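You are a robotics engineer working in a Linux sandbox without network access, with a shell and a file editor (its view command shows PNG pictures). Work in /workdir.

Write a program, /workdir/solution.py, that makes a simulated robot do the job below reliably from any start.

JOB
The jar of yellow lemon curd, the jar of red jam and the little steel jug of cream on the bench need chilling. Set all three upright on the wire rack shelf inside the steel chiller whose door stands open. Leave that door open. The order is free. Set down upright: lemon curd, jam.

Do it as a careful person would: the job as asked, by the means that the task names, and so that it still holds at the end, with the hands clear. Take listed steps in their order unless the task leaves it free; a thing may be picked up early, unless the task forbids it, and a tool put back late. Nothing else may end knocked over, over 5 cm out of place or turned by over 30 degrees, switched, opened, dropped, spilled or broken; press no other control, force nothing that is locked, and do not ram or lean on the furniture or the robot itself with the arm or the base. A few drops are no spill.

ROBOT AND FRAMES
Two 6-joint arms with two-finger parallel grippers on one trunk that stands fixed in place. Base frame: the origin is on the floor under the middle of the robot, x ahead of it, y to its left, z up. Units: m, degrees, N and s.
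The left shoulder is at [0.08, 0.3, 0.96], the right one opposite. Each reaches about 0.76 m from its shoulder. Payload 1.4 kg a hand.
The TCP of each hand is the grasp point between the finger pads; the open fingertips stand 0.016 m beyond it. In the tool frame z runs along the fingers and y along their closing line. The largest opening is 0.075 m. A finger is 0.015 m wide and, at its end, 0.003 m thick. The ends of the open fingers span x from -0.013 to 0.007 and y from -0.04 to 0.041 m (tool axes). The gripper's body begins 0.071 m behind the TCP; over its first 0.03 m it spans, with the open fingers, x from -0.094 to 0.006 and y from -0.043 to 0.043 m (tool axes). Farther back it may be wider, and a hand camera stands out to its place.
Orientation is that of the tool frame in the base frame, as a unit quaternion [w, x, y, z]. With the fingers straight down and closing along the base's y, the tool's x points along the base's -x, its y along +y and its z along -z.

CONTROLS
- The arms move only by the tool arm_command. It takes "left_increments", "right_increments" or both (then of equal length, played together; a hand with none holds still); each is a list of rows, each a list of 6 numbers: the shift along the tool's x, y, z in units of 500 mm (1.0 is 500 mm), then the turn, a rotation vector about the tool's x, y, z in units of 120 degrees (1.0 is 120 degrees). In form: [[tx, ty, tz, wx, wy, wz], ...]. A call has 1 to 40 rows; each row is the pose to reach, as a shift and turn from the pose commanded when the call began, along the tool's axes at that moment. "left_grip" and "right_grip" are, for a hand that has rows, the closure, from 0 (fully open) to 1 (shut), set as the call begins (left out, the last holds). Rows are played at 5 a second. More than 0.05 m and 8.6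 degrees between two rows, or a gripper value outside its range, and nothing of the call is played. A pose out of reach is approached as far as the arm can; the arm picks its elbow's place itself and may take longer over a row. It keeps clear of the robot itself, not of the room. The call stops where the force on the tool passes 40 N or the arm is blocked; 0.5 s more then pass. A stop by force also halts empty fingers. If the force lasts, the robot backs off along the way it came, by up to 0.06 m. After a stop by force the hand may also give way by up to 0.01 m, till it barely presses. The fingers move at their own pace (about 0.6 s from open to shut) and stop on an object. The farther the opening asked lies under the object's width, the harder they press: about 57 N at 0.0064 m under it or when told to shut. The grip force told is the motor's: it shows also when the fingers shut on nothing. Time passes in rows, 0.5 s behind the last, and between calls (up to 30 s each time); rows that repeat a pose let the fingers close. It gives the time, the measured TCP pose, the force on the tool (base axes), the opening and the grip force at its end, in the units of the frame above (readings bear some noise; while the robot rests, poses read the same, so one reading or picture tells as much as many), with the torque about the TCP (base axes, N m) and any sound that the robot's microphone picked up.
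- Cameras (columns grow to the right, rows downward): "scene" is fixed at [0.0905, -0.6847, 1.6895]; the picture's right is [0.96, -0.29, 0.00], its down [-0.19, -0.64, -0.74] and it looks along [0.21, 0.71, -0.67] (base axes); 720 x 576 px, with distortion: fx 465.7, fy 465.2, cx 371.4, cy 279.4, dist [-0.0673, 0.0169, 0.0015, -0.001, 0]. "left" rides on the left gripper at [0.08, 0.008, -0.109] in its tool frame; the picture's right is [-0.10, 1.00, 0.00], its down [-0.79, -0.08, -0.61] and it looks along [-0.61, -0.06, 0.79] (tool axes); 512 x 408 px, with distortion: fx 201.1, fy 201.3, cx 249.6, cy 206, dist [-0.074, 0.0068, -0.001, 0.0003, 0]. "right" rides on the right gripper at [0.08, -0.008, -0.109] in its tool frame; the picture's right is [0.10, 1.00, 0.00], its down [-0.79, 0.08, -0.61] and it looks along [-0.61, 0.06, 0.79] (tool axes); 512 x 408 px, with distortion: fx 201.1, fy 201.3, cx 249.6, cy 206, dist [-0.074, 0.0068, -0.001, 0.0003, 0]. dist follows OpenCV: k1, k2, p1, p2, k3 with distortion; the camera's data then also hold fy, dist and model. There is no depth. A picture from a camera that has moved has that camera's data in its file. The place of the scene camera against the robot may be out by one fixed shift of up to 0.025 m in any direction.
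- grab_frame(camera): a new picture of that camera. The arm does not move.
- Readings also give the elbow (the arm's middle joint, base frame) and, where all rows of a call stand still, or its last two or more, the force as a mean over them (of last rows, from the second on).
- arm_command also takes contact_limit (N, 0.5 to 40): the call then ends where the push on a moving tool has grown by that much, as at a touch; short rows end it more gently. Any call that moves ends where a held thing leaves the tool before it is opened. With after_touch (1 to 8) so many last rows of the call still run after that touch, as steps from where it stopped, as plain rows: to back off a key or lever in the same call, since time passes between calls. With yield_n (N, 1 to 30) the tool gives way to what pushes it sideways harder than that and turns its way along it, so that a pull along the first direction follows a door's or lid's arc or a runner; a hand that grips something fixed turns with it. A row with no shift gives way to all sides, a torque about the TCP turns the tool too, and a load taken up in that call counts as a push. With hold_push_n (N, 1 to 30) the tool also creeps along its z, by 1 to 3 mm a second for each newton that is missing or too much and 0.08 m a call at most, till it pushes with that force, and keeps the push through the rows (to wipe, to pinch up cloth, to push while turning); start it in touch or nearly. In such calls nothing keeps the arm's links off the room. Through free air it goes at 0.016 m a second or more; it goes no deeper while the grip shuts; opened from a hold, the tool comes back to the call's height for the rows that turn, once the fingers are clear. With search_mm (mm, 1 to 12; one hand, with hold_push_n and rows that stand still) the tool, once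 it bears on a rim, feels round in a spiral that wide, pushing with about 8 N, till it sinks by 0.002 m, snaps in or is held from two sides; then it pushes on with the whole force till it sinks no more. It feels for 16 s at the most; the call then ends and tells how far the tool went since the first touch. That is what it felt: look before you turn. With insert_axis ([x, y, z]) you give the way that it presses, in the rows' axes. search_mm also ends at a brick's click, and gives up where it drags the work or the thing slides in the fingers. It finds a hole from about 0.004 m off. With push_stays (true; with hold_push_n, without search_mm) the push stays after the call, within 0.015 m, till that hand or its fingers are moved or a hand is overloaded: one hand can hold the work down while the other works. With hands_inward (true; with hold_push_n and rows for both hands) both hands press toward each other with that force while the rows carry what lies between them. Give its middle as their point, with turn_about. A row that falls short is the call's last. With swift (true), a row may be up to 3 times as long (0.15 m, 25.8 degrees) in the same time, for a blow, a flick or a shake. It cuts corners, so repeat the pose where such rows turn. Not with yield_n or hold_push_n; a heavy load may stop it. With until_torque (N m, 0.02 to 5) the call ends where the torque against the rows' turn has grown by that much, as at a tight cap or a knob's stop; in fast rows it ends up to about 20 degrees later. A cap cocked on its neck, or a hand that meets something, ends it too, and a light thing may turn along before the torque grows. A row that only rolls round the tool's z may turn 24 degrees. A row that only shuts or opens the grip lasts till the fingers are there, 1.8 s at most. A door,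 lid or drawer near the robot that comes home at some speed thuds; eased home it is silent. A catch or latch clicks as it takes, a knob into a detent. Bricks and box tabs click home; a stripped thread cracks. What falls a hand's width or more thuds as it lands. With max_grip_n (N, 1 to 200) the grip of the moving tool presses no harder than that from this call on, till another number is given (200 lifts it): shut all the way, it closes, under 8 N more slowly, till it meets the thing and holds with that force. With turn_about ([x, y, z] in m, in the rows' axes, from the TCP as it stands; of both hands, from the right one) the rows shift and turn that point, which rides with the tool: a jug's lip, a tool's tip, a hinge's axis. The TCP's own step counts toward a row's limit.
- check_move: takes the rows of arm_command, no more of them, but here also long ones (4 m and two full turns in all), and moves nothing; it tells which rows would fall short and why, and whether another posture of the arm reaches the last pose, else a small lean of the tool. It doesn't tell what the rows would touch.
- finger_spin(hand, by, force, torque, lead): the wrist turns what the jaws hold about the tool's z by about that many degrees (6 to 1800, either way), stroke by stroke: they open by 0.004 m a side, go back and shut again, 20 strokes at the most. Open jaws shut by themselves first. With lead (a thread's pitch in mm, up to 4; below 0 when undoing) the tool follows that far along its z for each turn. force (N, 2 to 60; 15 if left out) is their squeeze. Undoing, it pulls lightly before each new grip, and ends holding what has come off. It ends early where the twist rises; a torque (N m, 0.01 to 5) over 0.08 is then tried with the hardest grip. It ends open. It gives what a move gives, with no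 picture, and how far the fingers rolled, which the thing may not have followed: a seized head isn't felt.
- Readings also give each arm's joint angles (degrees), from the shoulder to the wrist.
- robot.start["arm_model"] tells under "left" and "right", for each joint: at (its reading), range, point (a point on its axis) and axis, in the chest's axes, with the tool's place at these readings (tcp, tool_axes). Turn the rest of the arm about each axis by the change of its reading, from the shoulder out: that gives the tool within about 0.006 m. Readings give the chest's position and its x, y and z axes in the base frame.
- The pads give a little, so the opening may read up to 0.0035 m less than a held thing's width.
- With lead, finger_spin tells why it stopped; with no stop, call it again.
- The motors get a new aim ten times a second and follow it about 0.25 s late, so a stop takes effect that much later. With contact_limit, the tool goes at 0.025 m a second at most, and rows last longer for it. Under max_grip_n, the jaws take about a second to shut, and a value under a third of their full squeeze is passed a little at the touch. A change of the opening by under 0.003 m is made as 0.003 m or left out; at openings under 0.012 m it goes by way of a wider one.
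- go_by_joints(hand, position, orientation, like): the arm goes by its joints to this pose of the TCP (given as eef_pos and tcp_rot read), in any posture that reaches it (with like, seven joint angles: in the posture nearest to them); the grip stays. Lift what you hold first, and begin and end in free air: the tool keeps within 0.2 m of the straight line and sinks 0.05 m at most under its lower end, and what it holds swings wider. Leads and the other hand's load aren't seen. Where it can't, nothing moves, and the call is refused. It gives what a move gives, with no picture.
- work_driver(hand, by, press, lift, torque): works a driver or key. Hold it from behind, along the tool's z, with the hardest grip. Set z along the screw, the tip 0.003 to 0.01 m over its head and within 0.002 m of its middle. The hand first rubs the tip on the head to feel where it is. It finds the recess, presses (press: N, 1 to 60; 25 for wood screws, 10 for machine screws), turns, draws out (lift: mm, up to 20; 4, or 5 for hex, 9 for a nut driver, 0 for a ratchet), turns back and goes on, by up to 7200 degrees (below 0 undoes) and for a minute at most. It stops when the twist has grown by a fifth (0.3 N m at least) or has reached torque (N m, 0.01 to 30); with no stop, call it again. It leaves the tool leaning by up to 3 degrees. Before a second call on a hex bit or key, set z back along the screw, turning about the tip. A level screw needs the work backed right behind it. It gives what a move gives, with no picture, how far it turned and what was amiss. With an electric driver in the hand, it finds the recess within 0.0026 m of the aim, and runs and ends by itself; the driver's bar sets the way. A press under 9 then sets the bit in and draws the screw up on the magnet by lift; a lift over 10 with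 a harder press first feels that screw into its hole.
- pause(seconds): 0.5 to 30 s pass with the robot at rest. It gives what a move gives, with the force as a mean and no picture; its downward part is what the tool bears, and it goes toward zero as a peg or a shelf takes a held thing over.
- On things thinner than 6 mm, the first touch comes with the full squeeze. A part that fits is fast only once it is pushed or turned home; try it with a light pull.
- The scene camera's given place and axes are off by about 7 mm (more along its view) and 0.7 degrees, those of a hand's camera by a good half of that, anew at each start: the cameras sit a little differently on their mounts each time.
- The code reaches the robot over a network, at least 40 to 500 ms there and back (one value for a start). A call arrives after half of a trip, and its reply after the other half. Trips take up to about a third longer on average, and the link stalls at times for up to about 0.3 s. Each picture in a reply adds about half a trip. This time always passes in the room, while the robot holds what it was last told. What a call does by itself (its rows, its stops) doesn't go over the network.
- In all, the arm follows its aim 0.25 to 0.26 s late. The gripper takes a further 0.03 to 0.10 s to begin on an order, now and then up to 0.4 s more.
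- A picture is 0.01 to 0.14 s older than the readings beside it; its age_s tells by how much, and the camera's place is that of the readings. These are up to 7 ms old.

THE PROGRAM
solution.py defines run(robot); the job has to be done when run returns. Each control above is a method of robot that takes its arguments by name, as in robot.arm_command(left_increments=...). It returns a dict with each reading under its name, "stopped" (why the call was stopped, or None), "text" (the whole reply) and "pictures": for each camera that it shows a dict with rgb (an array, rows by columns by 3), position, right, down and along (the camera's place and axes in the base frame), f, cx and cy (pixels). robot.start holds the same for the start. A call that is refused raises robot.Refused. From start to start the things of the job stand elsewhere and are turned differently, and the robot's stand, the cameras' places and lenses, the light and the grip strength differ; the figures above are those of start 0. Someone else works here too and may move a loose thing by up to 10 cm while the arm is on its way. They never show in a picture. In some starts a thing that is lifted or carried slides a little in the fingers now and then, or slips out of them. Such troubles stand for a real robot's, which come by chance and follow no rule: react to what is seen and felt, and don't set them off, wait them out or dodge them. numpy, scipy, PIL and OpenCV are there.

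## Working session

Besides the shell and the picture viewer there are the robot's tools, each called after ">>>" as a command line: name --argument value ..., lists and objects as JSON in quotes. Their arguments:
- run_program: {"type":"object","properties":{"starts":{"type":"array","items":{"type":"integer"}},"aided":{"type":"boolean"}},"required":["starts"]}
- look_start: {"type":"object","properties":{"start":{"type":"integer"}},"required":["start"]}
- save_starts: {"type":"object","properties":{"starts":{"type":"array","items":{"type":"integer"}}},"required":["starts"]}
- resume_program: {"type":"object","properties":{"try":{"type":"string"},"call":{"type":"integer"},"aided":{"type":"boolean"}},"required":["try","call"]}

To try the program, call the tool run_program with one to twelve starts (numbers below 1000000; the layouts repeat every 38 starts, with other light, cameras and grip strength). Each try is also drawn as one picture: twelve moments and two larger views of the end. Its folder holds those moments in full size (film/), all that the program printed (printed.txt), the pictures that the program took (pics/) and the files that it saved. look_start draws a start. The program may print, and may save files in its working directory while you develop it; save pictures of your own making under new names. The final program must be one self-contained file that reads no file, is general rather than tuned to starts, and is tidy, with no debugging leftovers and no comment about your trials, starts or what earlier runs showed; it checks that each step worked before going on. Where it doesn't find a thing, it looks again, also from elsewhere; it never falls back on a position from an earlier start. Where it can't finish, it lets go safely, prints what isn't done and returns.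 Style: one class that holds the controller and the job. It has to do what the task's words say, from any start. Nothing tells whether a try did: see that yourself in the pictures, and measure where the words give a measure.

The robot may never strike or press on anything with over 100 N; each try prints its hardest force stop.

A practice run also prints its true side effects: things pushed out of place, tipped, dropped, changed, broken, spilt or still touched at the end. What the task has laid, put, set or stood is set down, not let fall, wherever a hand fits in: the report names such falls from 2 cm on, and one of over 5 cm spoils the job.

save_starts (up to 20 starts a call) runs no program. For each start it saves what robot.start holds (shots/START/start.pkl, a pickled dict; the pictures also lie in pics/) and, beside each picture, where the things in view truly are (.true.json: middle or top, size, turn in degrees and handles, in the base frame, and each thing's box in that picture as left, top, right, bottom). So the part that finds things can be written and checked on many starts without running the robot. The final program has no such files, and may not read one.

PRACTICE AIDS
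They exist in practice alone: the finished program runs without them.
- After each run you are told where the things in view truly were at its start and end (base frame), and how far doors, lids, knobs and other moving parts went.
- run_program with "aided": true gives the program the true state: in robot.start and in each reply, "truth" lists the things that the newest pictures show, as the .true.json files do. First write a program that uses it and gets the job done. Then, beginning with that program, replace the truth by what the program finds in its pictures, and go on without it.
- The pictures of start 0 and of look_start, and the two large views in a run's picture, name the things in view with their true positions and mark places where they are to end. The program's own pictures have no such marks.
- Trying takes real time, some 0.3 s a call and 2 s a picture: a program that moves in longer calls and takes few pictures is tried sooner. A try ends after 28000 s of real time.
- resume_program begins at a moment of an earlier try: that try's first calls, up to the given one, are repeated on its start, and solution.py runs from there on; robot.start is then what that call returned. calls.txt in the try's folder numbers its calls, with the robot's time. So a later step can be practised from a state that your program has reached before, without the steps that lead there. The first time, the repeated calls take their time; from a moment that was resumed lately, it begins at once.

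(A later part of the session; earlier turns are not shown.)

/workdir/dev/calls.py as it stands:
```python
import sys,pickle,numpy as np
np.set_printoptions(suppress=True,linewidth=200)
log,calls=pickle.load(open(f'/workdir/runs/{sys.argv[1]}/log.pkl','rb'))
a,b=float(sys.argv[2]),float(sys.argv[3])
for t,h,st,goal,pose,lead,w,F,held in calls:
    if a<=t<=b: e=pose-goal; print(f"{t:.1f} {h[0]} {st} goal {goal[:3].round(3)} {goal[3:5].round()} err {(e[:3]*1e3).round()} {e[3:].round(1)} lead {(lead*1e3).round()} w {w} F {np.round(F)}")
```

>>> run_program --starts '[1026,2012,75,2091,2049,2103,2003,2063,2137,2033,2032,2030]' --aided true

```text
start 1026: the program ran to its end; ended at 343 s after 295 calls; force stops 0; side effects: none; picture: runs/074_start1026/film.png
truly, at the start (base frame, m): little milk jug middle [0.375, 0.078, 0.93], turned -4.0 degrees; lemon curd jar middle [0.346, 0.182, 0.957], turned -105.0 degrees; strawberry jam jar middle [0.392, -0.065, 0.957], turned 8.0 degrees; right dough roll middle [0.35, -0.321, 0.92], turned 90.0 degrees; blast chiller door middle [0.146, 0.419, 1.105], turned to 90.0 degrees (shut 0.0, open 100.0); dough prover door middle [0.448, -0.401, 1.106], turned to 0.0 degrees (shut 0.0, open 100.0); small dough roll tray middle [0.35, -0.271, 0.906], turned -90.0 degrees; left dough roll middle [0.35, -0.221, 0.92], turned 90.0 degrees; prover water dish middle [0.54, -0.49, 0.968], turned 90.0 degrees; water jug middle [0.386, -0.747, 0.965], turned -130.0 degrees; spare lids drawer middle [0.474, 0.18, 0.711], slid to 0.0 (shut 0.0, open 0.42); blast chiller switch middle [0.425, 0.02, 1.346], turned to 0.0 degrees (shut 0.0, open 24.0)
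truly, at the end (base frame, m): little milk jug middle [0.509, 0.059, 1.09], turned -40.0 degrees; lemon curd jar middle [0.501, 0.188, 1.117], turned -132.0 degrees; strawberry jam jar middle [0.505, 0.316, 1.117], turned -74.0 degrees; blast chiller door middle [0.146, 0.427, 1.105], turned to 91.9 degrees (shut 0.0, open 100.0); left dough roll middle [0.35, -0.221, 0.92], turned 90.0 degrees; right dough roll middle [0.35, -0.321, 0.92], turned 90.0 degrees; small dough roll tray middle [0.35, -0.271, 0.906], turned -90.0 degrees; dough prover door middle [0.448, -0.401, 1.106], turned to 0.0 degrees (shut 0.0, open 100.0); blast chiller switch middle [0.425, 0.02, 1.346], turned to 0.0 degrees (shut 0.0, open 24.0); prover water dish middle [0.54, -0.49, 0.968], turned 90.0 degrees; mint leaves drawer middle [0.078, 0.389, 1.462], slid to 0.0 (shut 0.0, open 0.115)
truly, parts that move: blast chiller door turns from 0 (shut) to 100 (open) degrees: 90 at the start, 90 to 91.9 on the way, 91.9 at the end; dough prover door turns from 0 (shut) to 100 (open) degrees: 0 at the start, 0 to 0 on the way, 0 at the end; spare lids drawer slides from 0 (shut) to 420 (open) mm: 0 at the start, 0 to 0 on the way, 0 at the end; blast chiller switch turns from 0 (shut) to 24 (open) degrees: 0 at the start, 0 to 0 on the way, 0 at the end; mint leaves drawer slides from 0 (shut) to 115 (open) mm: 0 at the start, 0 to 0 on the way, 0 at the end
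236 TEXT put and): the held thing left the tool; the comma (-63 -133 1030) []
Trouble: the jam slipped out of the fingers.
243 MOVED strawberry jam jar (-38 112 0) tilt 0 survey
243 MOVED blast chiller door (0 5 0) tilt None survey
342 END cpu 82

start 2012: the program ran to its end; ended at 288 s after 222 calls; force stops 0; side effects: none; picture: runs/074_start2012/film.png
truly, at the start (base frame, m): little milk jug middle [0.457, 0.049, 0.93], turned -46.0 degrees; lemon curd jar middle [0.45, 0.237, 0.957], turned 150.0 degrees; strawberry jam jar middle [0.452, -0.059, 0.957], turned -114.0 degrees; right dough roll middle [0.45, -0.281, 0.92], turned 90.0 degrees; small dough roll tray middle [0.45, -0.231, 0.906], turned -90.0 degrees; left dough roll middle [0.45, -0.181, 0.92], turned 90.0 degrees; blast chiller door middle [0.246, 0.419, 1.105], turned to 90.0 degrees (shut 0.0, open 100.0); spare lids drawer middle [0.574, 0.18, 0.711], slid to 0.0 (shut 0.0, open 0.42); dough prover door middle [0.548, -0.401, 1.106], turned to 0.0 degrees (shut 0.0, open 100.0); prover water dish middle [0.64, -0.49, 0.968], turned 90.0 degrees; bulk cupboard left door middle [0.428, -0.358, 0.501], turned to 0.0 degrees (shut 0.0, open 100.0)
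truly, at the end (base frame, m): little milk jug middle [0.612, 0.058, 1.09], turned -34.0 degrees; blast chiller shelf top [0.7, 0.19, 1.06], turned 90.0 degrees; lemon curd jar middle [0.609, 0.312, 1.117], turned 171.0 degrees; strawberry jam jar middle [0.689, 0.192, 1.117], turned -129.0 degrees; blast chiller door middle [0.246, 0.419, 1.105], turned to 90.0 degrees (shut 0.0, open 100.0); right dough roll middle [0.45, -0.281, 0.92], turned 90.0 degrees; small dough roll tray middle [0.45, -0.231, 0.906], turned -90.0 degrees; left dough roll middle [0.45, -0.181, 0.92], turned 90.0 degrees; dough prover door middle [0.548, -0.401, 1.106], turned to 0.0 degrees (shut 0.0, open 100.0); mint leaves drawer middle [0.178, 0.389, 1.462], slid to 0.0 (shut 0.0, open 0.115); blast chiller switch middle [0.525, 0.02, 1.346], turned to 0.0 degrees (shut 0.0, open 24.0)
truly, parts that move: blast chiller door turns from 0 (shut) to 100 (open) degrees: 90 at the start, 90 to 90 on the way, 90 at the end; spare lids drawer slides from 0 (shut) to 420 (open) mm: 0 at the start, 0 to 0 on the way, 0 at the end; dough prover door turns from 0 (shut) to 100 (open) degrees: 0 at the start, 0 to 0 on the way, 0 at the end; bulk cupboard left door turns from 0 (shut) to 100 (open) degrees: 0 at the start, 0 to 0 on the way, 0 at the end; mint leaves drawer slides from 0 (shut) to 115 (open) mm: 0 at the start, 0 to 0 on the way, 0 at the end; blast chiller switch turns from 0 (shut) to 24 (open) degrees: 0 at the start, 0 to 0 on the way, 0 at the end; silver pearls drawer slides from 0 (shut) to 115 (open) mm: 0 at the start, 0 to 0 on the way, 0 at the end
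203 survey jam (-86 0 1)  
286 END cpu 65

start 75: the program ran to its end; ended at 354 s after 309 calls; force stops 0; side effects: none; picture: runs/074_start75/film.png
truly, at the start (base frame, m): little milk jug middle [0.507, -0.049, 0.93], turned 97.0 degrees; blast chiller shelf top [0.7, 0.29, 1.06], turned 90.0 degrees; lemon curd jar middle [0.478, 0.06, 0.957], turned 37.0 degrees; strawberry jam jar middle [0.457, -0.173, 0.957], turned -164.0 degrees; left dough roll middle [0.45, -0.306, 0.92], turned 90.0 degrees; small dough roll tray middle [0.45, -0.356, 0.906], turned -90.0 degrees; right dough roll middle [0.45, -0.406, 0.92], turned 90.0 degrees; blast chiller door middle [0.246, 0.519, 1.105], turned to 90.0 degrees (shut 0.0, open 100.0); spare lids drawer middle [0.574, 0.28, 0.711], slid to 0.0 (shut 0.0, open 0.42); dough prover door middle [0.548, -0.301, 1.106], turned to 0.0 degrees (shut 0.0, open 100.0); prover water dish middle [0.64, -0.39, 0.968], turned 90.0 degrees; water jug middle [0.486, -0.647, 0.965], turned -130.0 degrees; bulk cupboard left door middle [0.428, -0.258, 0.501], turned to 0.0 degrees (shut 0.0, open 100.0)
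truly, at the end (base frame, m): little milk jug middle [0.591, 0.297, 1.09], turned 165.0 degrees; lemon curd jar middle [0.601, 0.168, 1.117], turned 37.0 degrees; strawberry jam jar middle [0.601, 0.419, 1.117], turned -142.0 degrees; left dough roll middle [0.45, -0.306, 0.92], turned 90.0 degrees; blast chiller door middle [0.246, 0.519, 1.105], turned to 90.0 degrees (shut 0.0, open 100.0); small dough roll tray middle [0.45, -0.356, 0.906], turned -90.0 degrees; right dough roll middle [0.45, -0.406, 0.92], turned 90.0 degrees; dough prover door middle [0.548, -0.301, 1.106], turned to 0.0 degrees (shut 0.0, open 100.0); blast chiller switch middle [0.525, 0.12, 1.346], turned to 0.0 degrees (shut 0.0, open 24.0); prover water dish middle [0.64, -0.39, 0.968], turned 90.0 degrees; dough prover switch middle [0.555, -0.46, 1.346], turned to 0.0 degrees (shut 0.0, open 24.0)
truly, parts that move: blast chiller door turns from 0 (shut) to 100 (open) degrees: 90 at the start, 90 to 90 on the way, 90 at the end; spare lids drawer slides from 0 (shut) to 420 (open) mm: 0 at the start, 0 to 0 on the way, 0 at the end; dough prover door turns from 0 (shut) to 100 (open) degrees: 0 at the start, 0 to 0 on the way, 0 at the end; bulk cupboard left door turns from 0 (shut) to 100 (open) degrees: 0 at the start, 0 to 0 on the way, 0 at the end; blast chiller switch turns from 0 (shut) to 24 (open) degrees: 0 at the start, 0 to 0 on the way, 0 at the end; mint leaves drawer slides from 0 (shut) to 115 (open) mm: 0 at the start, 0 to 0 on the way, 0 at the end; dough prover switch turns from 0 (shut) to 24 (open) degrees: 0 at the start, 0 to 0 on the way, 0 at the end; silver pearls drawer slides from 0 (shut) to 115 (open) mm: 0 at the start, 0 to 0 on the way, 0 at the end
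47 MOVED lemon curd jar (-24 75 0) tilt 0 approach
47 close lemon curd (25 -73 1)  
Trouble: the lemon curd is no longer where it was.
211 PLAN jug r 1.47 (-20 -347) h-30 p35 -> RELAY (-360) h6
264 MOVED little milk jug (4 2 -38) tilt 0 survey
354 END cpu 85

start 2091: the program ran to its end; ended at 374 s after 298 calls; force stops 0; side effects: none; picture: runs/074_start2091/film.png
truly, at the start (base frame, m): little milk jug middle [0.508, -0.013, 0.93], turned 41.0 degrees; lemon curd jar middle [0.51, 0.17, 0.957], turned 59.0 degrees; strawberry jam jar middle [0.544, -0.117, 0.957], turned 165.0 degrees; small dough roll tray middle [0.5, -0.293, 0.906], turned -90.0 degrees; left dough roll middle [0.5, -0.243, 0.92], turned 90.0 degrees; spare lids drawer middle [0.624, 0.33, 0.711], slid to 0.0 (shut 0.0, open 0.42); blast chiller door middle [0.296, 0.569, 1.105], turned to 90.0 degrees (shut 0.0, open 100.0); dough prover door middle [0.598, -0.251, 1.106], turned to 0.0 degrees (shut 0.0, open 100.0); water jug middle [0.536, -0.597, 0.965], turned -130.0 degrees; prover water dish middle [0.69, -0.34, 0.968], turned 90.0 degrees; bulk cupboard left door middle [0.478, -0.208, 0.501], turned to 0.0 degrees (shut 0.0, open 100.0)
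truly, at the end (base frame, m): little milk jug middle [0.664, 0.341, 1.09], turned 33.0 degrees; lemon curd jar middle [0.658, 0.209, 1.117], turned 59.0 degrees; strawberry jam jar middle [0.669, 0.455, 1.117], turned 173.0 degrees; blast chiller door middle [0.296, 0.569, 1.105], turned to 90.0 degrees (shut 0.0, open 100.0); left dough roll middle [0.5, -0.243, 0.92], turned 90.0 degrees; small dough roll tray middle [0.5, -0.293, 0.906], turned -90.0 degrees; right dough roll middle [0.5, -0.343, 0.92], turned 90.0 degrees; dough prover door middle [0.598, -0.251, 1.106], turned to 0.0 degrees (shut 0.0, open 100.0)
truly, parts that move: spare lids drawer slides from 0 (shut) to 420 (open) mm: 0 at the start, 0 to 0 on the way, 0 at the end; blast chiller door turns from 0 (shut) to 100 (open) degrees: 90 at the start, 90 to 90 on the way, 90 at the end; dough prover door turns from 0 (shut) to 100 (open) degrees: 0 at the start, 0 to 0 on the way, 0 at the end; bulk cupboard left door turns from 0 (shut) to 100 (open) degrees: 0 at the start, 0 to 0 on the way, 0 at the end; blast chiller switch turns from 0 (shut) to 24 (open) degrees: 0 at the start, 0 to 0 on the way, 0 at the end; dough prover switch turns from 0 (shut) to 24 (open) degrees: 0 at the start, 0 to 0 on the way, 0 at the end; mint leaves drawer slides from 0 (shut) to 115 (open) mm: 0 at the start, 0 to 0 on the way, 0 at the end; silver pearls drawer slides from 0 (shut) to 115 (open) mm: 0 at the start, 0 to 0 on the way, 0 at the end
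70 TEXT put and): the held thing left the tool; the comma (-65 -136 1131) ['heard: thudd']
Trouble: the lemon curd slipped out of the fingers.
74 MOVED lemon curd jar (20 44 0) tilt 0 survey
274 TEXT pick and): the held thing left the tool; the comma (-50 -457 1026) []
Trouble: the jam slipped out of the fingers.
279 MOVED strawberry jam jar (-4 -1 0) tilt 0 survey
336 #47 look put left False (0 0 0) [0. 0. 0.]
336 sag jam (7) ('(-14 10 14)', 7)
373 END cpu 81

start 2049: the program ran to its end; ended at 375 s after 303 calls; force stops 0; side effects: none; picture: runs/074_start2049/film.png
truly, at the start (base frame, m): little milk jug middle [0.492, -0.257, 0.93], turned 83.0 degrees; blast chiller shelf top [0.75, 0.19, 1.06], turned 90.0 degrees; lemon curd jar middle [0.54, -0.041, 0.957], turned 111.0 degrees; strawberry jam jar middle [0.55, -0.361, 0.957], turned -4.0 degrees; blast chiller door middle [0.296, 0.419, 1.105], turned to 90.0 degrees (shut 0.0, open 100.0); left dough roll middle [0.5, -0.489, 0.92], turned 90.0 degrees; small dough roll tray middle [0.5, -0.539, 0.906], turned -90.0 degrees; spare lids drawer middle [0.624, 0.18, 0.711], slid to 0.0 (shut 0.0, open 0.42); right dough roll middle [0.5, -0.589, 0.92], turned 90.0 degrees; dough prover door middle [0.598, -0.401, 1.106], turned to -0.0 degrees (shut 0.0, open 100.0); bulk cupboard left door middle [0.478, -0.358, 0.501], turned to 0.0 degrees (shut 0.0, open 100.0); prover water dish middle [0.69, -0.49, 0.968], turned 90.0 degrees
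truly, at the end (base frame, m): little milk jug middle [0.648, 0.19, 1.09], turned 155.0 degrees; lemon curd jar middle [0.657, 0.062, 1.117], turned 109.0 degrees; strawberry jam jar middle [0.651, 0.314, 1.117], turned 29.0 degrees; blast chiller door middle [0.296, 0.419, 1.105], turned to 90.0 degrees (shut 0.0, open 100.0); left dough roll middle [0.5, -0.489, 0.92], turned 90.0 degrees; dough prover door middle [0.598, -0.401, 1.106], turned to -0.0 degrees (shut 0.0, open 100.0); mint leaves drawer middle [0.228, 0.389, 1.462], slid to 0.0 (shut 0.0, open 0.115); small dough roll tray middle [0.5, -0.539, 0.906], turned -90.0 degrees; right dough roll middle [0.5, -0.589, 0.92], turned 90.0 degrees
truly, parts that move: blast chiller door turns from 0 (shut) to 100 (open) degrees: 90 at the start, 90 to 90 on the way, 90 at the end; spare lids drawer slides from 0 (shut) to 420 (open) mm: 0 at the start, 0 to 0 on the way, 0 at the end; dough prover door turns from 0 (shut) to 100 (open) degrees: -0 at the start, -0 to -0 on the way, -0 at the end; bulk cupboard left door turns from 0 (shut) to 100 (open) degrees: 0 at the start, 0 to 0 on the way, 0 at the end; mint leaves drawer slides from 0 (shut) to 115 (open) mm: 0 at the start, 0 to 0 on the way, 0 at the end; blast chiller switch turns from 0 (shut) to 24 (open) degrees: 0 at the start, 0 to 0 on the way, 0 at the end; silver pearls drawer slides from 0 (shut) to 115 (open) mm: 0 at the start, 0 to 0 on the way, 0 at the end; dough prover switch turns from 0 (shut) to 24 (open) degrees: 0 at the start, 0 to 0 on the way, 0 at the end
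218 PLAN jam r 0.33 (-27 -550) h0 p20 -> RELAY (-440) h0
230 close jam (10 -1 -0)  
234 close jam (11 -1 3)  
271 MOVED strawberry jam jar (6 4 -32) tilt 0 survey
374 END cpu 84

start 2103: the program ran to its end; ended at 1380 s after 736 calls; force stops 0; side effects: little jug tipped; spilled 38 ml or g; little jug was dropped, not set down; something was spilt; picture: runs/074_start2103/film.png
truly, at the start (base frame, m): little milk jug middle [0.363, 0.048, 0.93], turned 37.0 degrees; lemon curd jar middle [0.36, 0.211, 0.957], turned -30.0 degrees; strawberry jam jar middle [0.489, -0.101, 0.957], turned 54.0 degrees; blast chiller door middle [0.146, 0.419, 1.105], turned to 90.0 degrees (shut 0.0, open 100.0); right dough roll middle [0.35, -0.302, 0.92], turned 90.0 degrees; dough prover door middle [0.448, -0.401, 1.106], turned to 0.0 degrees (shut 0.0, open 100.0); small dough roll tray middle [0.35, -0.252, 0.906], turned -90.0 degrees; left dough roll middle [0.35, -0.202, 0.92], turned 90.0 degrees; prover water dish middle [0.54, -0.49, 0.968], turned 90.0 degrees; water jug middle [0.386, -0.747, 0.965], turned -130.0 degrees; spare lids drawer middle [0.474, 0.18, 0.711], slid to 0.0 (shut 0.0, open 0.42); blast chiller switch middle [0.425, 0.02, 1.346], turned to 0.0 degrees (shut 0.0, open 24.0)
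truly, at the end (base frame, m): blast chiller shelf top [0.6, 0.19, 1.06], turned 90.0 degrees; lemon curd jar middle [0.51, 0.316, 1.117], turned 0.0 degrees; strawberry jam jar middle [0.505, 0.071, 1.117], turned 31.0 degrees; blast chiller door middle [0.146, 0.419, 1.105], turned to 90.0 degrees (shut 0.0, open 100.0); right dough roll middle [0.35, -0.302, 0.92], turned 90.0 degrees; left dough roll middle [0.35, -0.202, 0.92], turned 90.0 degrees; small dough roll tray middle [0.35, -0.252, 0.906], turned -90.0 degrees; dough prover door middle [0.448, -0.401, 1.106], turned to 0.0 degrees (shut 0.0, open 100.0); blast chiller switch middle [0.425, 0.02, 1.346], turned to 0.0 degrees (shut 0.0, open 24.0); prover water dish middle [0.54, -0.49, 0.968], turned 90.0 degrees; mint leaves drawer middle [0.078, 0.389, 1.462], slid to 0.0 (shut 0.0, open 0.115); spare lids drawer middle [0.474, 0.18, 0.711], slid to 0.0 (shut 0.0, open 0.42)
truly, parts that move: blast chiller door turns from 0 (shut) to 100 (open) degrees: 90 at the start, 90 to 90 on the way, 90 at the end; dough prover door turns from 0 (shut) to 100 (open) degrees: 0 at the start, 0 to 0 on the way, 0 at the end; spare lids drawer slides from 0 (shut) to 420 (open) mm: 0 at the start, 0 to 0 on the way, 0 at the end; blast chiller switch turns from 0 (shut) to 24 (open) degrees: 0 at the start, 0 to 0 on the way, 0 at the end; mint leaves drawer slides from 0 (shut) to 115 (open) mm: 0 at the start, 0 to 0 on the way, 0 at the end
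30 survey jam LOST
108 TEXT put 3 (right hand): the held thing left the tool; (-66 -124 1082) ['heard: thud,d']
Trouble: the jug slipped out of the fingers.
113 MOVED little milk jug (-307 -377 -898) tilt 94 survey
113 survey jam LOST
113 survey jug LOST
129 survey jug LOST
143 survey jug LOST
156 survey jug LOST
173 survey jug LOST
193 survey jug LOST
211 survey jug LOST
297 survey jug LOST
316 survey jug LOST
330 survey jug LOST
343 survey jug LOST
361 survey jug LOST
381 survey jug LOST
411 survey jug LOST
411 PLAN jam l 1.13 DRAW(61 -289) h6 p2 
437 close jam (8 1 2)  
476 MOVED strawberry jam jar (-39 1 0) tilt 0 survey
476 survey jug LOST
502 survey jug LOST
515 survey jug LOST
527 survey jug LOST
543 survey jug LOST
563 survey jug LOST
591 survey jug LOST
591 PLAN jam l 0.67 DRAW(16 -289) h0 p2 
658 MOVED strawberry jam jar (-41 8 0) tilt 0 survey
658 survey jug LOST
687 survey jug LOST
702 survey jug LOST
716 survey jug LOST
734 survey jug LOST
752 survey jug LOST
769 survey jug LOST
769 PLAN jam r 0.66 DRAW(-17 -282) h-6 p2 
832 MOVED strawberry jam jar (-42 -1 0) tilt 0 survey
832 survey jug LOST
845 survey jug LOST
860 survey jug LOST
873 survey jug LOST
890 survey jug LOST
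912 survey jug LOST
930 survey jug LOST
970 TEXT put hand): the held thing left the tool; the comm (-70 -241 1028) []
Trouble: the jam slipped out of the fingers.
975 MOVED strawberry jam jar (-3 20 0) tilt 0 survey
975 survey jug LOST
987 survey jug LOST
1000 survey jug LOST
1015 survey jug LOST
1031 survey jug LOST
1050 survey jug LOST
1068 survey jug LOST
1103 TEXT pick hand): the held thing left the tool; the comm (-64 -263 1025) []
Trouble: the jam slipped out of the fingers.
1110 survey jug LOST
1122 survey jug LOST
1136 survey jug LOST
1150 survey jug LOST
1168 survey jug LOST
1187 survey jug LOST
1204 survey jug LOST
1288 survey jug LOST
1301 survey jug LOST
1314 survey jug LOST
1327 survey jug LOST
1343 survey jug LOST
1363 survey jug LOST
1377 survey jug LOST
Not done: the jug has not been seen to stand on the rack.
1377 END cpu 412

start 2003: the program ran to its end; ended at 339 s after 296 calls; force stops 0; side effects: none; picture: runs/074_start2003/film.png
truly, at the start (base frame, m): little milk jug middle [0.454, -0.159, 0.93], turned -86.0 degrees; blast chiller shelf top [0.65, 0.24, 1.06], turned 90.0 degrees; lemon curd jar middle [0.413, -0.003, 0.957], turned -106.0 degrees; strawberry jam jar middle [0.416, -0.266, 0.957], turned -168.0 degrees; left dough roll middle [0.4, -0.399, 0.92], turned 90.0 degrees; small dough roll tray middle [0.4, -0.449, 0.906], turned -90.0 degrees; right dough roll middle [0.4, -0.499, 0.92], turned 90.0 degrees; spare lids drawer middle [0.524, 0.23, 0.711], slid to 0.0 (shut 0.0, open 0.42); blast chiller door middle [0.196, 0.469, 1.105], turned to 90.0 degrees (shut 0.0, open 100.0); dough prover door middle [0.498, -0.351, 1.106], turned to 0.0 degrees (shut 0.0, open 100.0); prover water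 dish middle [0.59, -0.44, 0.968], turned 90.0 degrees; water jug middle [0.436, -0.697, 0.965], turned -130.0 degrees; bulk cupboard left door middle [0.378, -0.308, 0.501], turned to 0.0 degrees (shut 0.0, open 100.0); nutmeg pot middle [0.482, -0.572, 0.567], turned -86.0 degrees
truly, at the end (base frame, m): little milk jug middle [0.566, 0.236, 1.09], turned -21.0 degrees; lemon curd jar middle [0.551, 0.365, 1.117], turned -103.0 degrees; strawberry jam jar middle [0.556, 0.113, 1.117], turned -147.0 degrees; blast chiller door middle [0.196, 0.469, 1.105], turned to 90.0 degrees (shut 0.0, open 100.0); left dough roll middle [0.4, -0.399, 0.92], turned 90.0 degrees; dough prover door middle [0.498, -0.351, 1.106], turned to 0.0 degrees (shut 0.0, open 100.0); small dough roll tray middle [0.4, -0.449, 0.906], turned -90.0 degrees; right dough roll middle [0.4, -0.499, 0.92], turned 90.0 degrees; blast chiller switch middle [0.475, 0.07, 1.346], turned to 0.0 degrees (shut 0.0, open 24.0); mint leaves drawer middle [0.128, 0.439, 1.462], slid to 0.0 (shut 0.0, open 0.115); prover water dish middle [0.59, -0.44, 0.968], turned 90.0 degrees
truly, parts that move: spare lids drawer slides from 0 (shut) to 420 (open) mm: 0 at the start, 0 to 0 on the way, 0 at the end; blast chiller door turns from 0 (shut) to 100 (open) degrees: 90 at the start, 90 to 90 on the way, 90 at the end; dough prover door turns from 0 (shut) to 100 (open) degrees: 0 at the start, 0 to 0 on the way, 0 at the end; bulk cupboard left door turns from 0 (shut) to 100 (open) degrees: 0 at the start, 0 to 0 on the way, 0 at the end; blast chiller switch turns from 0 (shut) to 24 (open) degrees: 0 at the start, 0 to 0 on the way, 0 at the end; mint leaves drawer slides from 0 (shut) to 115 (open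) mm: 0 at the start, 0 to 0 on the way, 0 at the end; silver pearls drawer slides from 0 (shut) to 115 (open) mm: 0 at the start, 0 to 0 on the way, 0 at the end; dough prover switch turns from 0 (shut) to 24 (open) degrees: 0 at the start, 0 to 0 on the way, 0 at the end
8 TEXT step_clear  (-260 56 943) ["left hand ou(row 1: the arm would meet the robot's body; short by 0.01 m"]
79 sag lemon curd (7) ('(3 2 7)', 2)
194 PLAN jug r 1.19 (-27 -390) h-24 p28 -> RELAY (-400) h6
245 MOVED little milk jug (4 -5 -34) tilt 0 survey
338 END cpu 78

start 2063: the program ran to its end; ended at 290 s after 213 calls; force stops 0; side effects: none; picture: runs/074_start2063/film.png
truly, at the start (base frame, m): little milk jug middle [0.509, 0.092, 0.93], turned -90.0 degrees; lemon curd jar middle [0.542, 0.329, 0.957], turned -2.0 degrees; strawberry jam jar middle [0.503, -0.011, 0.957], turned -139.0 degrees; right dough roll middle [0.5, -0.242, 0.92], turned 90.0 degrees; small dough roll tray middle [0.5, -0.192, 0.906], turned -90.0 degrees; left dough roll middle [0.5, -0.142, 0.92], turned 90.0 degrees; blast chiller door middle [0.296, 0.569, 1.105], turned to 90.0 degrees (shut 0.0, open 100.0); spare lids drawer middle [0.624, 0.33, 0.711], slid to 0.0 (shut 0.0, open 0.42); dough prover door middle [0.598, -0.251, 1.106], turned to 0.0 degrees (shut 0.0, open 100.0); water jug middle [0.536, -0.597, 0.965], turned -130.0 degrees; prover water dish middle [0.69, -0.34, 0.968], turned 90.0 degrees; bulk cupboard left door middle [0.478, -0.208, 0.501], turned to 0.0 degrees (shut 0.0, open 100.0)
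truly, at the end (base frame, m): little milk jug middle [0.666, 0.205, 1.09], turned -48.0 degrees; lemon curd jar middle [0.656, 0.463, 1.117], turned -5.0 degrees; strawberry jam jar middle [0.654, 0.34, 1.117], turned -139.0 degrees; blast chiller door middle [0.296, 0.569, 1.105], turned to 90.0 degrees (shut 0.0, open 100.0); right dough roll middle [0.5, -0.242, 0.92], turned 90.0 degrees; small dough roll tray middle [0.5, -0.192, 0.906], turned -90.0 degrees; left dough roll middle [0.5, -0.142, 0.92], turned 90.0 degrees; dough prover door middle [0.598, -0.251, 1.106], turned to 0.0 degrees (shut 0.0, open 100.0); blast chiller switch middle [0.575, 0.17, 1.346], turned to 0.0 degrees (shut 0.0, open 24.0)
truly, parts that move: blast chiller door turns from 0 (shut) to 100 (open) degrees: 90 at the start, 90 to 90 on the way, 90 at the end; spare lids drawer slides from 0 (shut) to 420 (open) mm: 0 at the start, 0 to 0 on the way, 0 at the end; dough prover door turns from 0 (shut) to 100 (open) degrees: 0 at the start, 0 to 0 on the way, 0 at the end; bulk cupboard left door turns from 0 (shut) to 100 (open) degrees: 0 at the start, 0 to 0 on the way, 0 at the end; blast chiller switch turns from 0 (shut) to 24 (open) degrees: 0 at the start, 0 to 0 on the way, 0 at the end; mint leaves drawer slides from 0 (shut) to 115 (open) mm: 0 at the start, 0 to 0 on the way, 0 at the end
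288 END cpu 58

start 2137: the program ran to its end; ended at 242 s after 213 calls; force stops 0; side effects: none; picture: runs/074_start2137/film.png
truly, at the start (base frame, m): little milk jug middle [0.454, 0.147, 0.93], turned -136.0 degrees; lemon curd jar middle [0.487, 0.255, 0.957], turned 18.0 degrees; strawberry jam jar middle [0.478, 0.032, 0.957], turned 16.0 degrees; right dough roll middle [0.45, -0.215, 0.92], turned 90.0 degrees; small dough roll tray middle [0.45, -0.165, 0.906], turned -90.0 degrees; left dough roll middle [0.45, -0.115, 0.92], turned 90.0 degrees; blast chiller door middle [0.246, 0.469, 1.105], turned to 90.0 degrees (shut 0.0, open 100.0); spare lids drawer middle [0.574, 0.23, 0.711], slid to 0.0 (shut 0.0, open 0.42); dough prover door middle [0.548, -0.351, 1.106], turned to 0.0 degrees (shut 0.0, open 100.0); prover water dish middle [0.64, -0.44, 0.968], turned 90.0 degrees; bulk cupboard left door middle [0.428, -0.308, 0.501], turned to 0.0 degrees (shut 0.0, open 100.0); water jug middle [0.486, -0.697, 0.965], turned -130.0 degrees
truly, at the end (base frame, m): little milk jug middle [0.588, 0.235, 1.09], turned -161.0 degrees; lemon curd jar middle [0.605, 0.364, 1.117], turned 13.0 degrees; strawberry jam jar middle [0.607, 0.114, 1.117], turned 15.0 degrees; blast chiller door middle [0.246, 0.469, 1.105], turned to 90.0 degrees (shut 0.0, open 100.0); right dough roll middle [0.45, -0.215, 0.92], turned 90.0 degrees; small dough roll tray middle [0.45, -0.165, 0.906], turned -90.0 degrees; left dough roll middle [0.45, -0.115, 0.92], turned 90.0 degrees; dough prover door middle [0.548, -0.351, 1.106], turned to 0.0 degrees (shut 0.0, open 100.0); mint leaves drawer middle [0.178, 0.439, 1.462], slid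 to 0.0 (shut 0.0, open 0.115)
truly, parts that move: blast chiller door turns from 0 (shut) to 100 (open) degrees: 90 at the start, 90 to 90 on the way, 90 at the end; spare lids drawer slides from 0 (shut) to 420 (open) mm: 0 at the start, 0 to 0 on the way, 0 at the end; dough prover door turns from 0 (shut) to 100 (open) degrees: 0 at the start, 0 to 0 on the way, 0 at the end; bulk cupboard left door turns from 0 (shut) to 100 (open) degrees: 0 at the start, 0 to 0 on the way, 0 at the end; blast chiller switch turns from 0 (shut) to 24 (open) degrees: 0 at the start, 0 to 0 on the way, 0 at the end; mint leaves drawer slides from 0 (shut) to 115 (open) mm: 0 at the start, 0 to 0 on the way, 0 at the end
241 END cpu 57

start 2033: the program ran to its end; ended at 298 s after 210 calls; force stops 0; side effects: none; picture: runs/074_start2033/film.png
truly, at the start (base frame, m): little milk jug middle [0.491, 0.218, 0.93], turned 99.0 degrees; lemon curd jar middle [0.501, 0.367, 0.957], turned 147.0 degrees; strawberry jam jar middle [0.495, 0.074, 0.957], turned 92.0 degrees; right dough roll middle [0.5, -0.161, 0.92], turned 90.0 degrees; small dough roll tray middle [0.5, -0.111, 0.906], turned -90.0 degrees; left dough roll middle [0.5, -0.061, 0.92], turned 90.0 degrees; dough prover door middle [0.598, -0.251, 1.106], turned to 0.0 degrees (shut 0.0, open 100.0); prover water dish middle [0.69, -0.34, 0.968], turned 90.0 degrees; water jug middle [0.536, -0.597, 0.965], turned -130.0 degrees; blast chiller door middle [0.296, 0.569, 1.105], turned to 90.0 degrees (shut 0.0, open 100.0); spare lids drawer middle [0.624, 0.33, 0.711], slid to 0.0 (shut 0.0, open 0.42); bulk cupboard left door middle [0.478, -0.208, 0.501], turned to 0.0 degrees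 (shut 0.0, open 100.0)
truly, at the end (base frame, m): little milk jug middle [0.65, 0.341, 1.09], turned 151.0 degrees; lemon curd jar middle [0.651, 0.465, 1.117], turned 150.0 degrees; strawberry jam jar middle [0.652, 0.212, 1.117], turned 92.0 degrees; blast chiller door middle [0.296, 0.569, 1.105], turned to 90.0 degrees (shut 0.0, open 100.0); right dough roll middle [0.5, -0.161, 0.92], turned 90.0 degrees; small dough roll tray middle [0.5, -0.111, 0.906], turned -90.0 degrees; dough prover door middle [0.598, -0.251, 1.106], turned to 0.0 degrees (shut 0.0, open 100.0); left dough roll middle [0.5, -0.061, 0.92], turned 90.0 degrees
truly, parts that move: dough prover door turns from 0 (shut) to 100 (open) degrees: 0 at the start, 0 to 0 on the way, 0 at the end; blast chiller door turns from 0 (shut) to 100 (open) degrees: 90 at the start, 90 to 90 on the way, 90 at the end; spare lids drawer slides from 0 (shut) to 420 (open) mm: 0 at the start, 0 to 0 on the way, 0 at the end; bulk cupboard left door turns from 0 (shut) to 100 (open) degrees: 0 at the start, 0 to 0 on the way, 0 at the end; blast chiller switch turns from 0 (shut) to 24 (open) degrees: 0 at the start, 0 to 0 on the way, 0 at the end; dough prover switch turns from 0 (shut) to 24 (open) degrees: 0 at the start, 0 to 0 on the way, 0 at the end; mint leaves drawer slides from 0 (shut) to 115 (open) mm: 0 at the start, 0 to 0 on the way, 0 at the end
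296 END cpu 56

start 2032: the program ran to its end; ended at 235 s after 205 calls; force stops 0; side effects: none; picture: runs/074_start2032/film.png
truly, at the start (base frame, m): little milk jug middle [0.456, 0.166, 0.93], turned -61.0 degrees; lemon curd jar middle [0.474, 0.289, 0.957], turned -31.0 degrees; strawberry jam jar middle [0.433, 0.057, 0.957], turned 175.0 degrees; right dough roll middle [0.45, -0.18, 0.92], turned 90.0 degrees; small dough roll tray middle [0.45, -0.13, 0.906], turned -90.0 degrees; left dough roll middle [0.45, -0.08, 0.92], turned 90.0 degrees; blast chiller door middle [0.246, 0.519, 1.105], turned to 90.0 degrees (shut 0.0, open 100.0); spare lids drawer middle [0.574, 0.28, 0.711], slid to 0.0 (shut 0.0, open 0.42); dough prover door middle [0.548, -0.301, 1.106], turned to 0.0 degrees (shut 0.0, open 100.0); prover water dish middle [0.64, -0.39, 0.968], turned 90.0 degrees; water jug middle [0.486, -0.647, 0.965], turned -130.0 degrees; bulk cupboard left door middle [0.428, -0.258, 0.501], turned to 0.0 degrees (shut 0.0, open 100.0)
truly, at the end (base frame, m): little milk jug middle [0.615, 0.286, 1.09], turned -20.0 degrees; lemon curd jar middle [0.605, 0.417, 1.117], turned -28.0 degrees; strawberry jam jar middle [0.605, 0.165, 1.117], turned 175.0 degrees; blast chiller door middle [0.246, 0.519, 1.105], turned to 90.0 degrees (shut 0.0, open 100.0); right dough roll middle [0.45, -0.18, 0.92], turned 90.0 degrees; small dough roll tray middle [0.45, -0.13, 0.906], turned -90.0 degrees; dough prover door middle [0.548, -0.301, 1.106], turned to 0.0 degrees (shut 0.0, open 100.0); left dough roll middle [0.45, -0.08, 0.92], turned 90.0 degrees; blast chiller switch middle [0.525, 0.12, 1.346], turned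 to 0.0 degrees (shut 0.0, open 24.0); prover water dish middle [0.64, -0.39, 0.968], turned 90.0 degrees
truly, parts that move: blast chiller door turns from 0 (shut) to 100 (open) degrees: 90 at the start, 90 to 90 on the way, 90 at the end; spare lids drawer slides from 0 (shut) to 420 (open) mm: 0 at the start, 0 to 0 on the way, 0 at the end; dough prover door turns from 0 (shut) to 100 (open) degrees: 0 at the start, 0 to 0 on the way, 0 at the end; bulk cupboard left door turns from 0 (shut) to 100 (open) degrees: 0 at the start, 0 to 0 on the way, 0 at the end; blast chiller switch turns from 0 (shut) to 24 (open) degrees: 0 at the start, 0 to 0 on the way, 0 at the end; mint leaves drawer slides from 0 (shut) to 115 (open) mm: 0 at the start, 0 to 0 on the way, 0 at the end
234 END cpu 56

start 2030: the program ran to its end; ended at 274 s after 234 calls; force stops 0; side effects: none; picture: runs/074_start2030/film.png
truly, at the start (base frame, m): little milk jug middle [0.508, 0.285, 0.93], turned -78.0 degrees; blast chiller shelf top [0.75, 0.44, 1.06], turned 90.0 degrees; lemon curd jar middle [0.515, 0.483, 0.957], turned 148.0 degrees; strawberry jam jar middle [0.514, 0.182, 0.957], turned 3.0 degrees; water jug middle [0.536, -0.497, 0.965], turned -130.0 degrees; right dough roll middle [0.5, -0.039, 0.92], turned 90.0 degrees; prover water dish middle [0.69, -0.24, 0.968], turned 90.0 degrees; left dough roll middle [0.5, 0.061, 0.92], turned 90.0 degrees; small dough roll tray middle [0.5, 0.011, 0.906], turned -90.0 degrees; dough prover door middle [0.598, -0.151, 1.106], turned to 0.0 degrees (shut 0.0, open 100.0); nutmeg pot middle [0.582, -0.372, 0.567], turned -86.0 degrees; spare lids drawer middle [0.624, 0.43, 0.711], slid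 to 0.0 (shut 0.0, open 0.42); bulk cupboard left door middle [0.478, -0.108, 0.501], turned to 0.0 degrees (shut 0.0, open 100.0)
truly, at the end (base frame, m): little milk jug middle [0.662, 0.439, 1.09], turned -26.0 degrees; blast chiller shelf top [0.75, 0.44, 1.06], turned 90.0 degrees; lemon curd jar middle [0.648, 0.57, 1.117], turned 153.0 degrees; strawberry jam jar middle [0.649, 0.318, 1.117], turned 6.0 degrees; left dough roll middle [0.5, 0.061, 0.92], turned 90.0 degrees; dough prover door middle [0.598, -0.151, 1.106], turned to 0.0 degrees (shut 0.0, open 100.0); right dough roll middle [0.5, -0.039, 0.92], turned 90.0 degrees; blast chiller door middle [0.296, 0.669, 1.105], turned to 90.0 degrees (shut 0.0, open 100.0); water jug middle [0.536, -0.497, 0.965], turned -130.0 degrees; small dough roll tray middle [0.5, 0.011, 0.906], turned -90.0 degrees; blast chiller switch middle [0.575, 0.27, 1.346], turned to 0.0 degrees (shut 0.0, open 24.0)
truly, parts that move: dough prover door turns from 0 (shut) to 100 (open) degrees: 0 at the start, 0 to 0 on the way, 0 at the end; spare lids drawer slides from 0 (shut) to 420 (open) mm: 0 at the start, 0 to 0 on the way, 0 at the end; bulk cupboard left door turns from 0 (shut) to 100 (open) degrees: 0 at the start, 0 to 0 on the way, 0 at the end; blast chiller switch turns from 0 (shut) to 24 (open) degrees: 0 at the start, 0 to 0 on the way, 0 at the end; dough prover switch turns from 0 (shut) to 24 (open) degrees: 0 at the start, 0 to 0 on the way, 0 at the end; blast chiller door turns from 0 (shut) to 100 (open) degrees: 90 at the start, 90 to 90 on the way, 90 at the end; mint leaves drawer slides from 0 (shut) to 115 (open) mm: 0 at the start, 0 to 0 on the way, 0 at the end
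192 MOVED strawberry jam jar (-18 52 0) tilt 0 approach
192 close jam (18 -53 1)  
Trouble: the jam is no longer where it was.
273 END cpu 70
```

```bash
cd /workdir; awk '$1>=205 && $1<=250' runs/074_start1026/log.txt | cut -c1-230; python dev/calls.py 074_start1026 226 243 | cut -c1-170; echo; awk '$1>=150 && $1<=290' runs/074_start2012/log.txt | grep -v "route" | cut -c1-200 | head -60
```

```text
211 grip 0.075 0.0751 [-0.119 -0.254  1.016 -0.21   5.332 -0.683]
211 #29 look approach left True (2 -5 3) [ 2.  -1.4  0.6]
211 close jam (4 0 3)  
214 #30 look approach left True (1 0 -0) [-0.   0.2 -0. ]
214 close jam (3 -1 2)  
217 #31 look approach left True (0 1 0) [ 0.1 -0.1 -0. ]
217 close jam (2 -1 2)  
222 grip 0.0 0.0625 [-0.035 -0.257  1.003 -0.041  5.649 -0.43 ]
226 route put left (34 25 26 27 9) [[-0.07, -0.24, 1.03, -47.09, 4.11, -0.44], [-0.06, -0.12, 1.03, -80.0, 3.05, -0.22], [-0.08, 0.09, 1.03, -8.6, 2.0, 0.0], [-0.06, 0.12, 1.18, 3.0, 2.0, 0.0]]
236 TEXT put and): the held thing left the tool; the comma (-63 -133 1030) []
238 grip 0.075 0.0751 [ -0.067  -0.139   1.063 -75.927  -3.122   3.228]
243 MOVED strawberry jam jar (-38 112 0) tilt 0 survey
243 MOVED blast chiller door (0 5 0) tilt None survey
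243 #32 look survey left True (0 -1 -1) [ 0.2  1.1 -1.2]
243 #33 look survey right True (-0 0 1) [0. 0. 0.]
243 survey lemon curd (5 6 1)  
243 survey jam (1 -3 1)  
243 survey jug (1 -1 0)  
243 PLAN jam l 0.28 (-75 -146) h0 p45 -> RELAY (-240) h0
243 route shift left (11 -12 41 40) [[-0.14, -0.31, 1.08, -51.3, -17.41, 1.54], [-0.16, -0.27, 1.09, -14.91, 5.03, 1.02], [-0.15, -0.21, 1.11, 4.22, 17.53, 0.51], [-0.18, -0.15, 1.04, 0.0, 35.0, 0.0]]
226.2 l pick goal [-0.05  -0.256  1.026] [0. 6.] err [ 2. -1.  3.] [ 0.1 -0.8 -0.7] lead [-39.  -3.  -2.] w 0.0625 F [ 3. -5. -6.]
229.1 l put goal [-0.053 -0.254  1.03 ] [-9.  5.] err [-3.  1. -4.] [0.4 1.5 0.1] lead [-36.  -3.  -3.] w 0.0625 F [ 3. -7. -4.]
229.9 l put goal [-0.057 -0.25   1.03 ] [-19.   5.] err [-2.  3. -6.] [ 0.5  2.  -0.6] lead [-40.  -3.  -1.] w 0.0625 F [ 2. -5. -5.]
230.8 l put goal [-0.061 -0.247  1.03 ] [-28.   5.] err [-3. -0. -6.] [ 0.2  1.9 -1.4] lead [-46.  -6.  -1.] w 0.0622 F [ 3. -4. -6.]
231.7 l put goal [-0.065 -0.244  1.03 ] [-38.   4.] err [-3. -1. -4.] [-0.2  1.6 -1.9] lead [-52.  -7.  -1.] w 0.0622 F [ 3. -5. -4.]
232.5 l put goal [-0.069 -0.241  1.03 ] [-47.   4.] err [-3. -1. -3.] [-0.   1.1 -2.6] lead [-56.  -7.  -1.] w 0.0622 F [ 2. -4. -8.]
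233.4 l put goal [-0.067 -0.205  1.03 ] [-56.   4.] err [-1. -1.  3.] [ 0.5 -0.9 -3.8] lead [-59.  -7.  -1.] w 0.0622 F [ 3. -5. -6.]
234.3 l put goal [-0.065 -0.169  1.03 ] [-66.   4.] err [-3. -3. 10.] [-0.5 -2.3 -2.9] lead [-56.  -9.  -0.] w 0.0622 F [ 4. -3. -3.]
235.5 l put goal [-0.063 -0.133  1.03 ] [-75.   3.] err [-4. -6. 33.] [-0.7 -6.4  3.5] lead [-45.  -6.   1.] w 0.0 F [ 0.  1. -1.]
238.5 l recover goal [-0.067 -0.139  1.063] [-76.  -3.] err [0. 0. 0.] [-0.1 -0.   0. ] lead [0. 0. 0.] w 0.0751 F [-0.  1. -2.]
239.8 l step_clear goal [-0.091 -0.128  1.065] [-72.  -9.] err [ 2. -1. -2.] [ 0.3  0.1 -0.3] lead [-0.  0. -0.] w 0.0751 F [ 6. -0. -0.]
241.0 l step_clear goal [-0.115 -0.118  1.067] [-68. -14.] err [-0.  0.  1.] [-0.2  0.2  0.4] lead [-2. -1. -1.] w 0.0751 F [ 4. -0. -1.]
242.0 l step_clear goal [-0.131 -0.111  1.068] [-65. -18.] err [-1.  0. -0.] [ 0.  -0.2 -0.2] lead [-1. -1. -2.] w 0.0751 F [3. 1. 2.]
242.9 l step_clear goal [-0.147 -0.105  1.07 ] [-62. -21.] err [-1. -1. -1.] [-0.2  0.2 -0.2] lead [-1. -1. -1.] w 0.0751 F [ 2. -1.  1.]

161 #19 look put left True (-5 0 -2) [ 0.3  1.5 -1.9]
161 sag jam (-2) ('(4 1 -1)', 2)
180 grip 0.075 0.075 [  0.073  -0.002   1.157 -15.228   1.871   0.253]
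191 #20 look survey left True (-0 -2 1) [-0.2 -0.6 -0.5]
191 #21 look survey right True (1 2 -1) [ 0.4 -0.1  0.2]
191 survey lemon curd (2 4 1)  
191 survey jam (0 0 1)  
191 survey jug (2 -0 0)  
191 PLAN lemon curd l 0.04 (-78 51) h36 p6 -> rack (125) h3
203 #23 look survey left True (-1 3 8) [-0.5 -1.9  1.3]
203 #24 look survey right True (1 0 -1) [-0.1 -0.2 -0.2]
203 survey lemon curd (2 3 1)  
203 survey jam (-86 0 1)  
203 survey jug (-1 2 0)  
203 PLAN lemon curd l 0.01 (-78 50) h-18 p6 -> rack (125) h3
222 grip 0.075 0.075 [ -0.159   0.077   1.015 -18.429   5.705   0.527]
222 #26 look approach left True (2 -2 -7) [ 0.5  1.7 -1.5]
222 close lemon curd (4 -1 3)  
226 #27 look approach left True (1 2 -0) [-0.2  0.3  0.1]
226 close lemon curd (1 0 2)  
228 #28 look approach left True (0 -0 -0) [ 0.1 -0.1  0.1]
228 close lemon curd (3 -1 4)  
234 grip 0.0 0.0628 [ -0.077   0.046   1.005 -17.929   5.653   0.346]
245 #29 look put left True (-3 1 -4) [0.4 1.1 0.5]
245 sag lemon curd (4) ('(0 1 5)', 3)
261 grip 0.075 0.0748 [ 0.073  0.125  1.168  3.094  1.2   -0.157]
271 #30 look survey left True (0 0 3) [-0.2 -0.9 -0.3]
271 #31 look survey right True (1 -0 -2) [-0.  -0.4 -0.1]
271 survey lemon curd (0 -1 1)  
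271 survey jam (4 -1 1)  
271 survey jug (2 -2 0)  
286 #33 look survey left True (-3 -4 3) [-0.  -0.6 -0.6]
286 #34 look survey right True (-2 -1 2) [-0.1  0.2  0. ]
286 survey lemon curd (-3 1 1)  
286 survey jam (4 -1 1)  
286 survey jug (2 -3 0)  
286 END cpu 65
```

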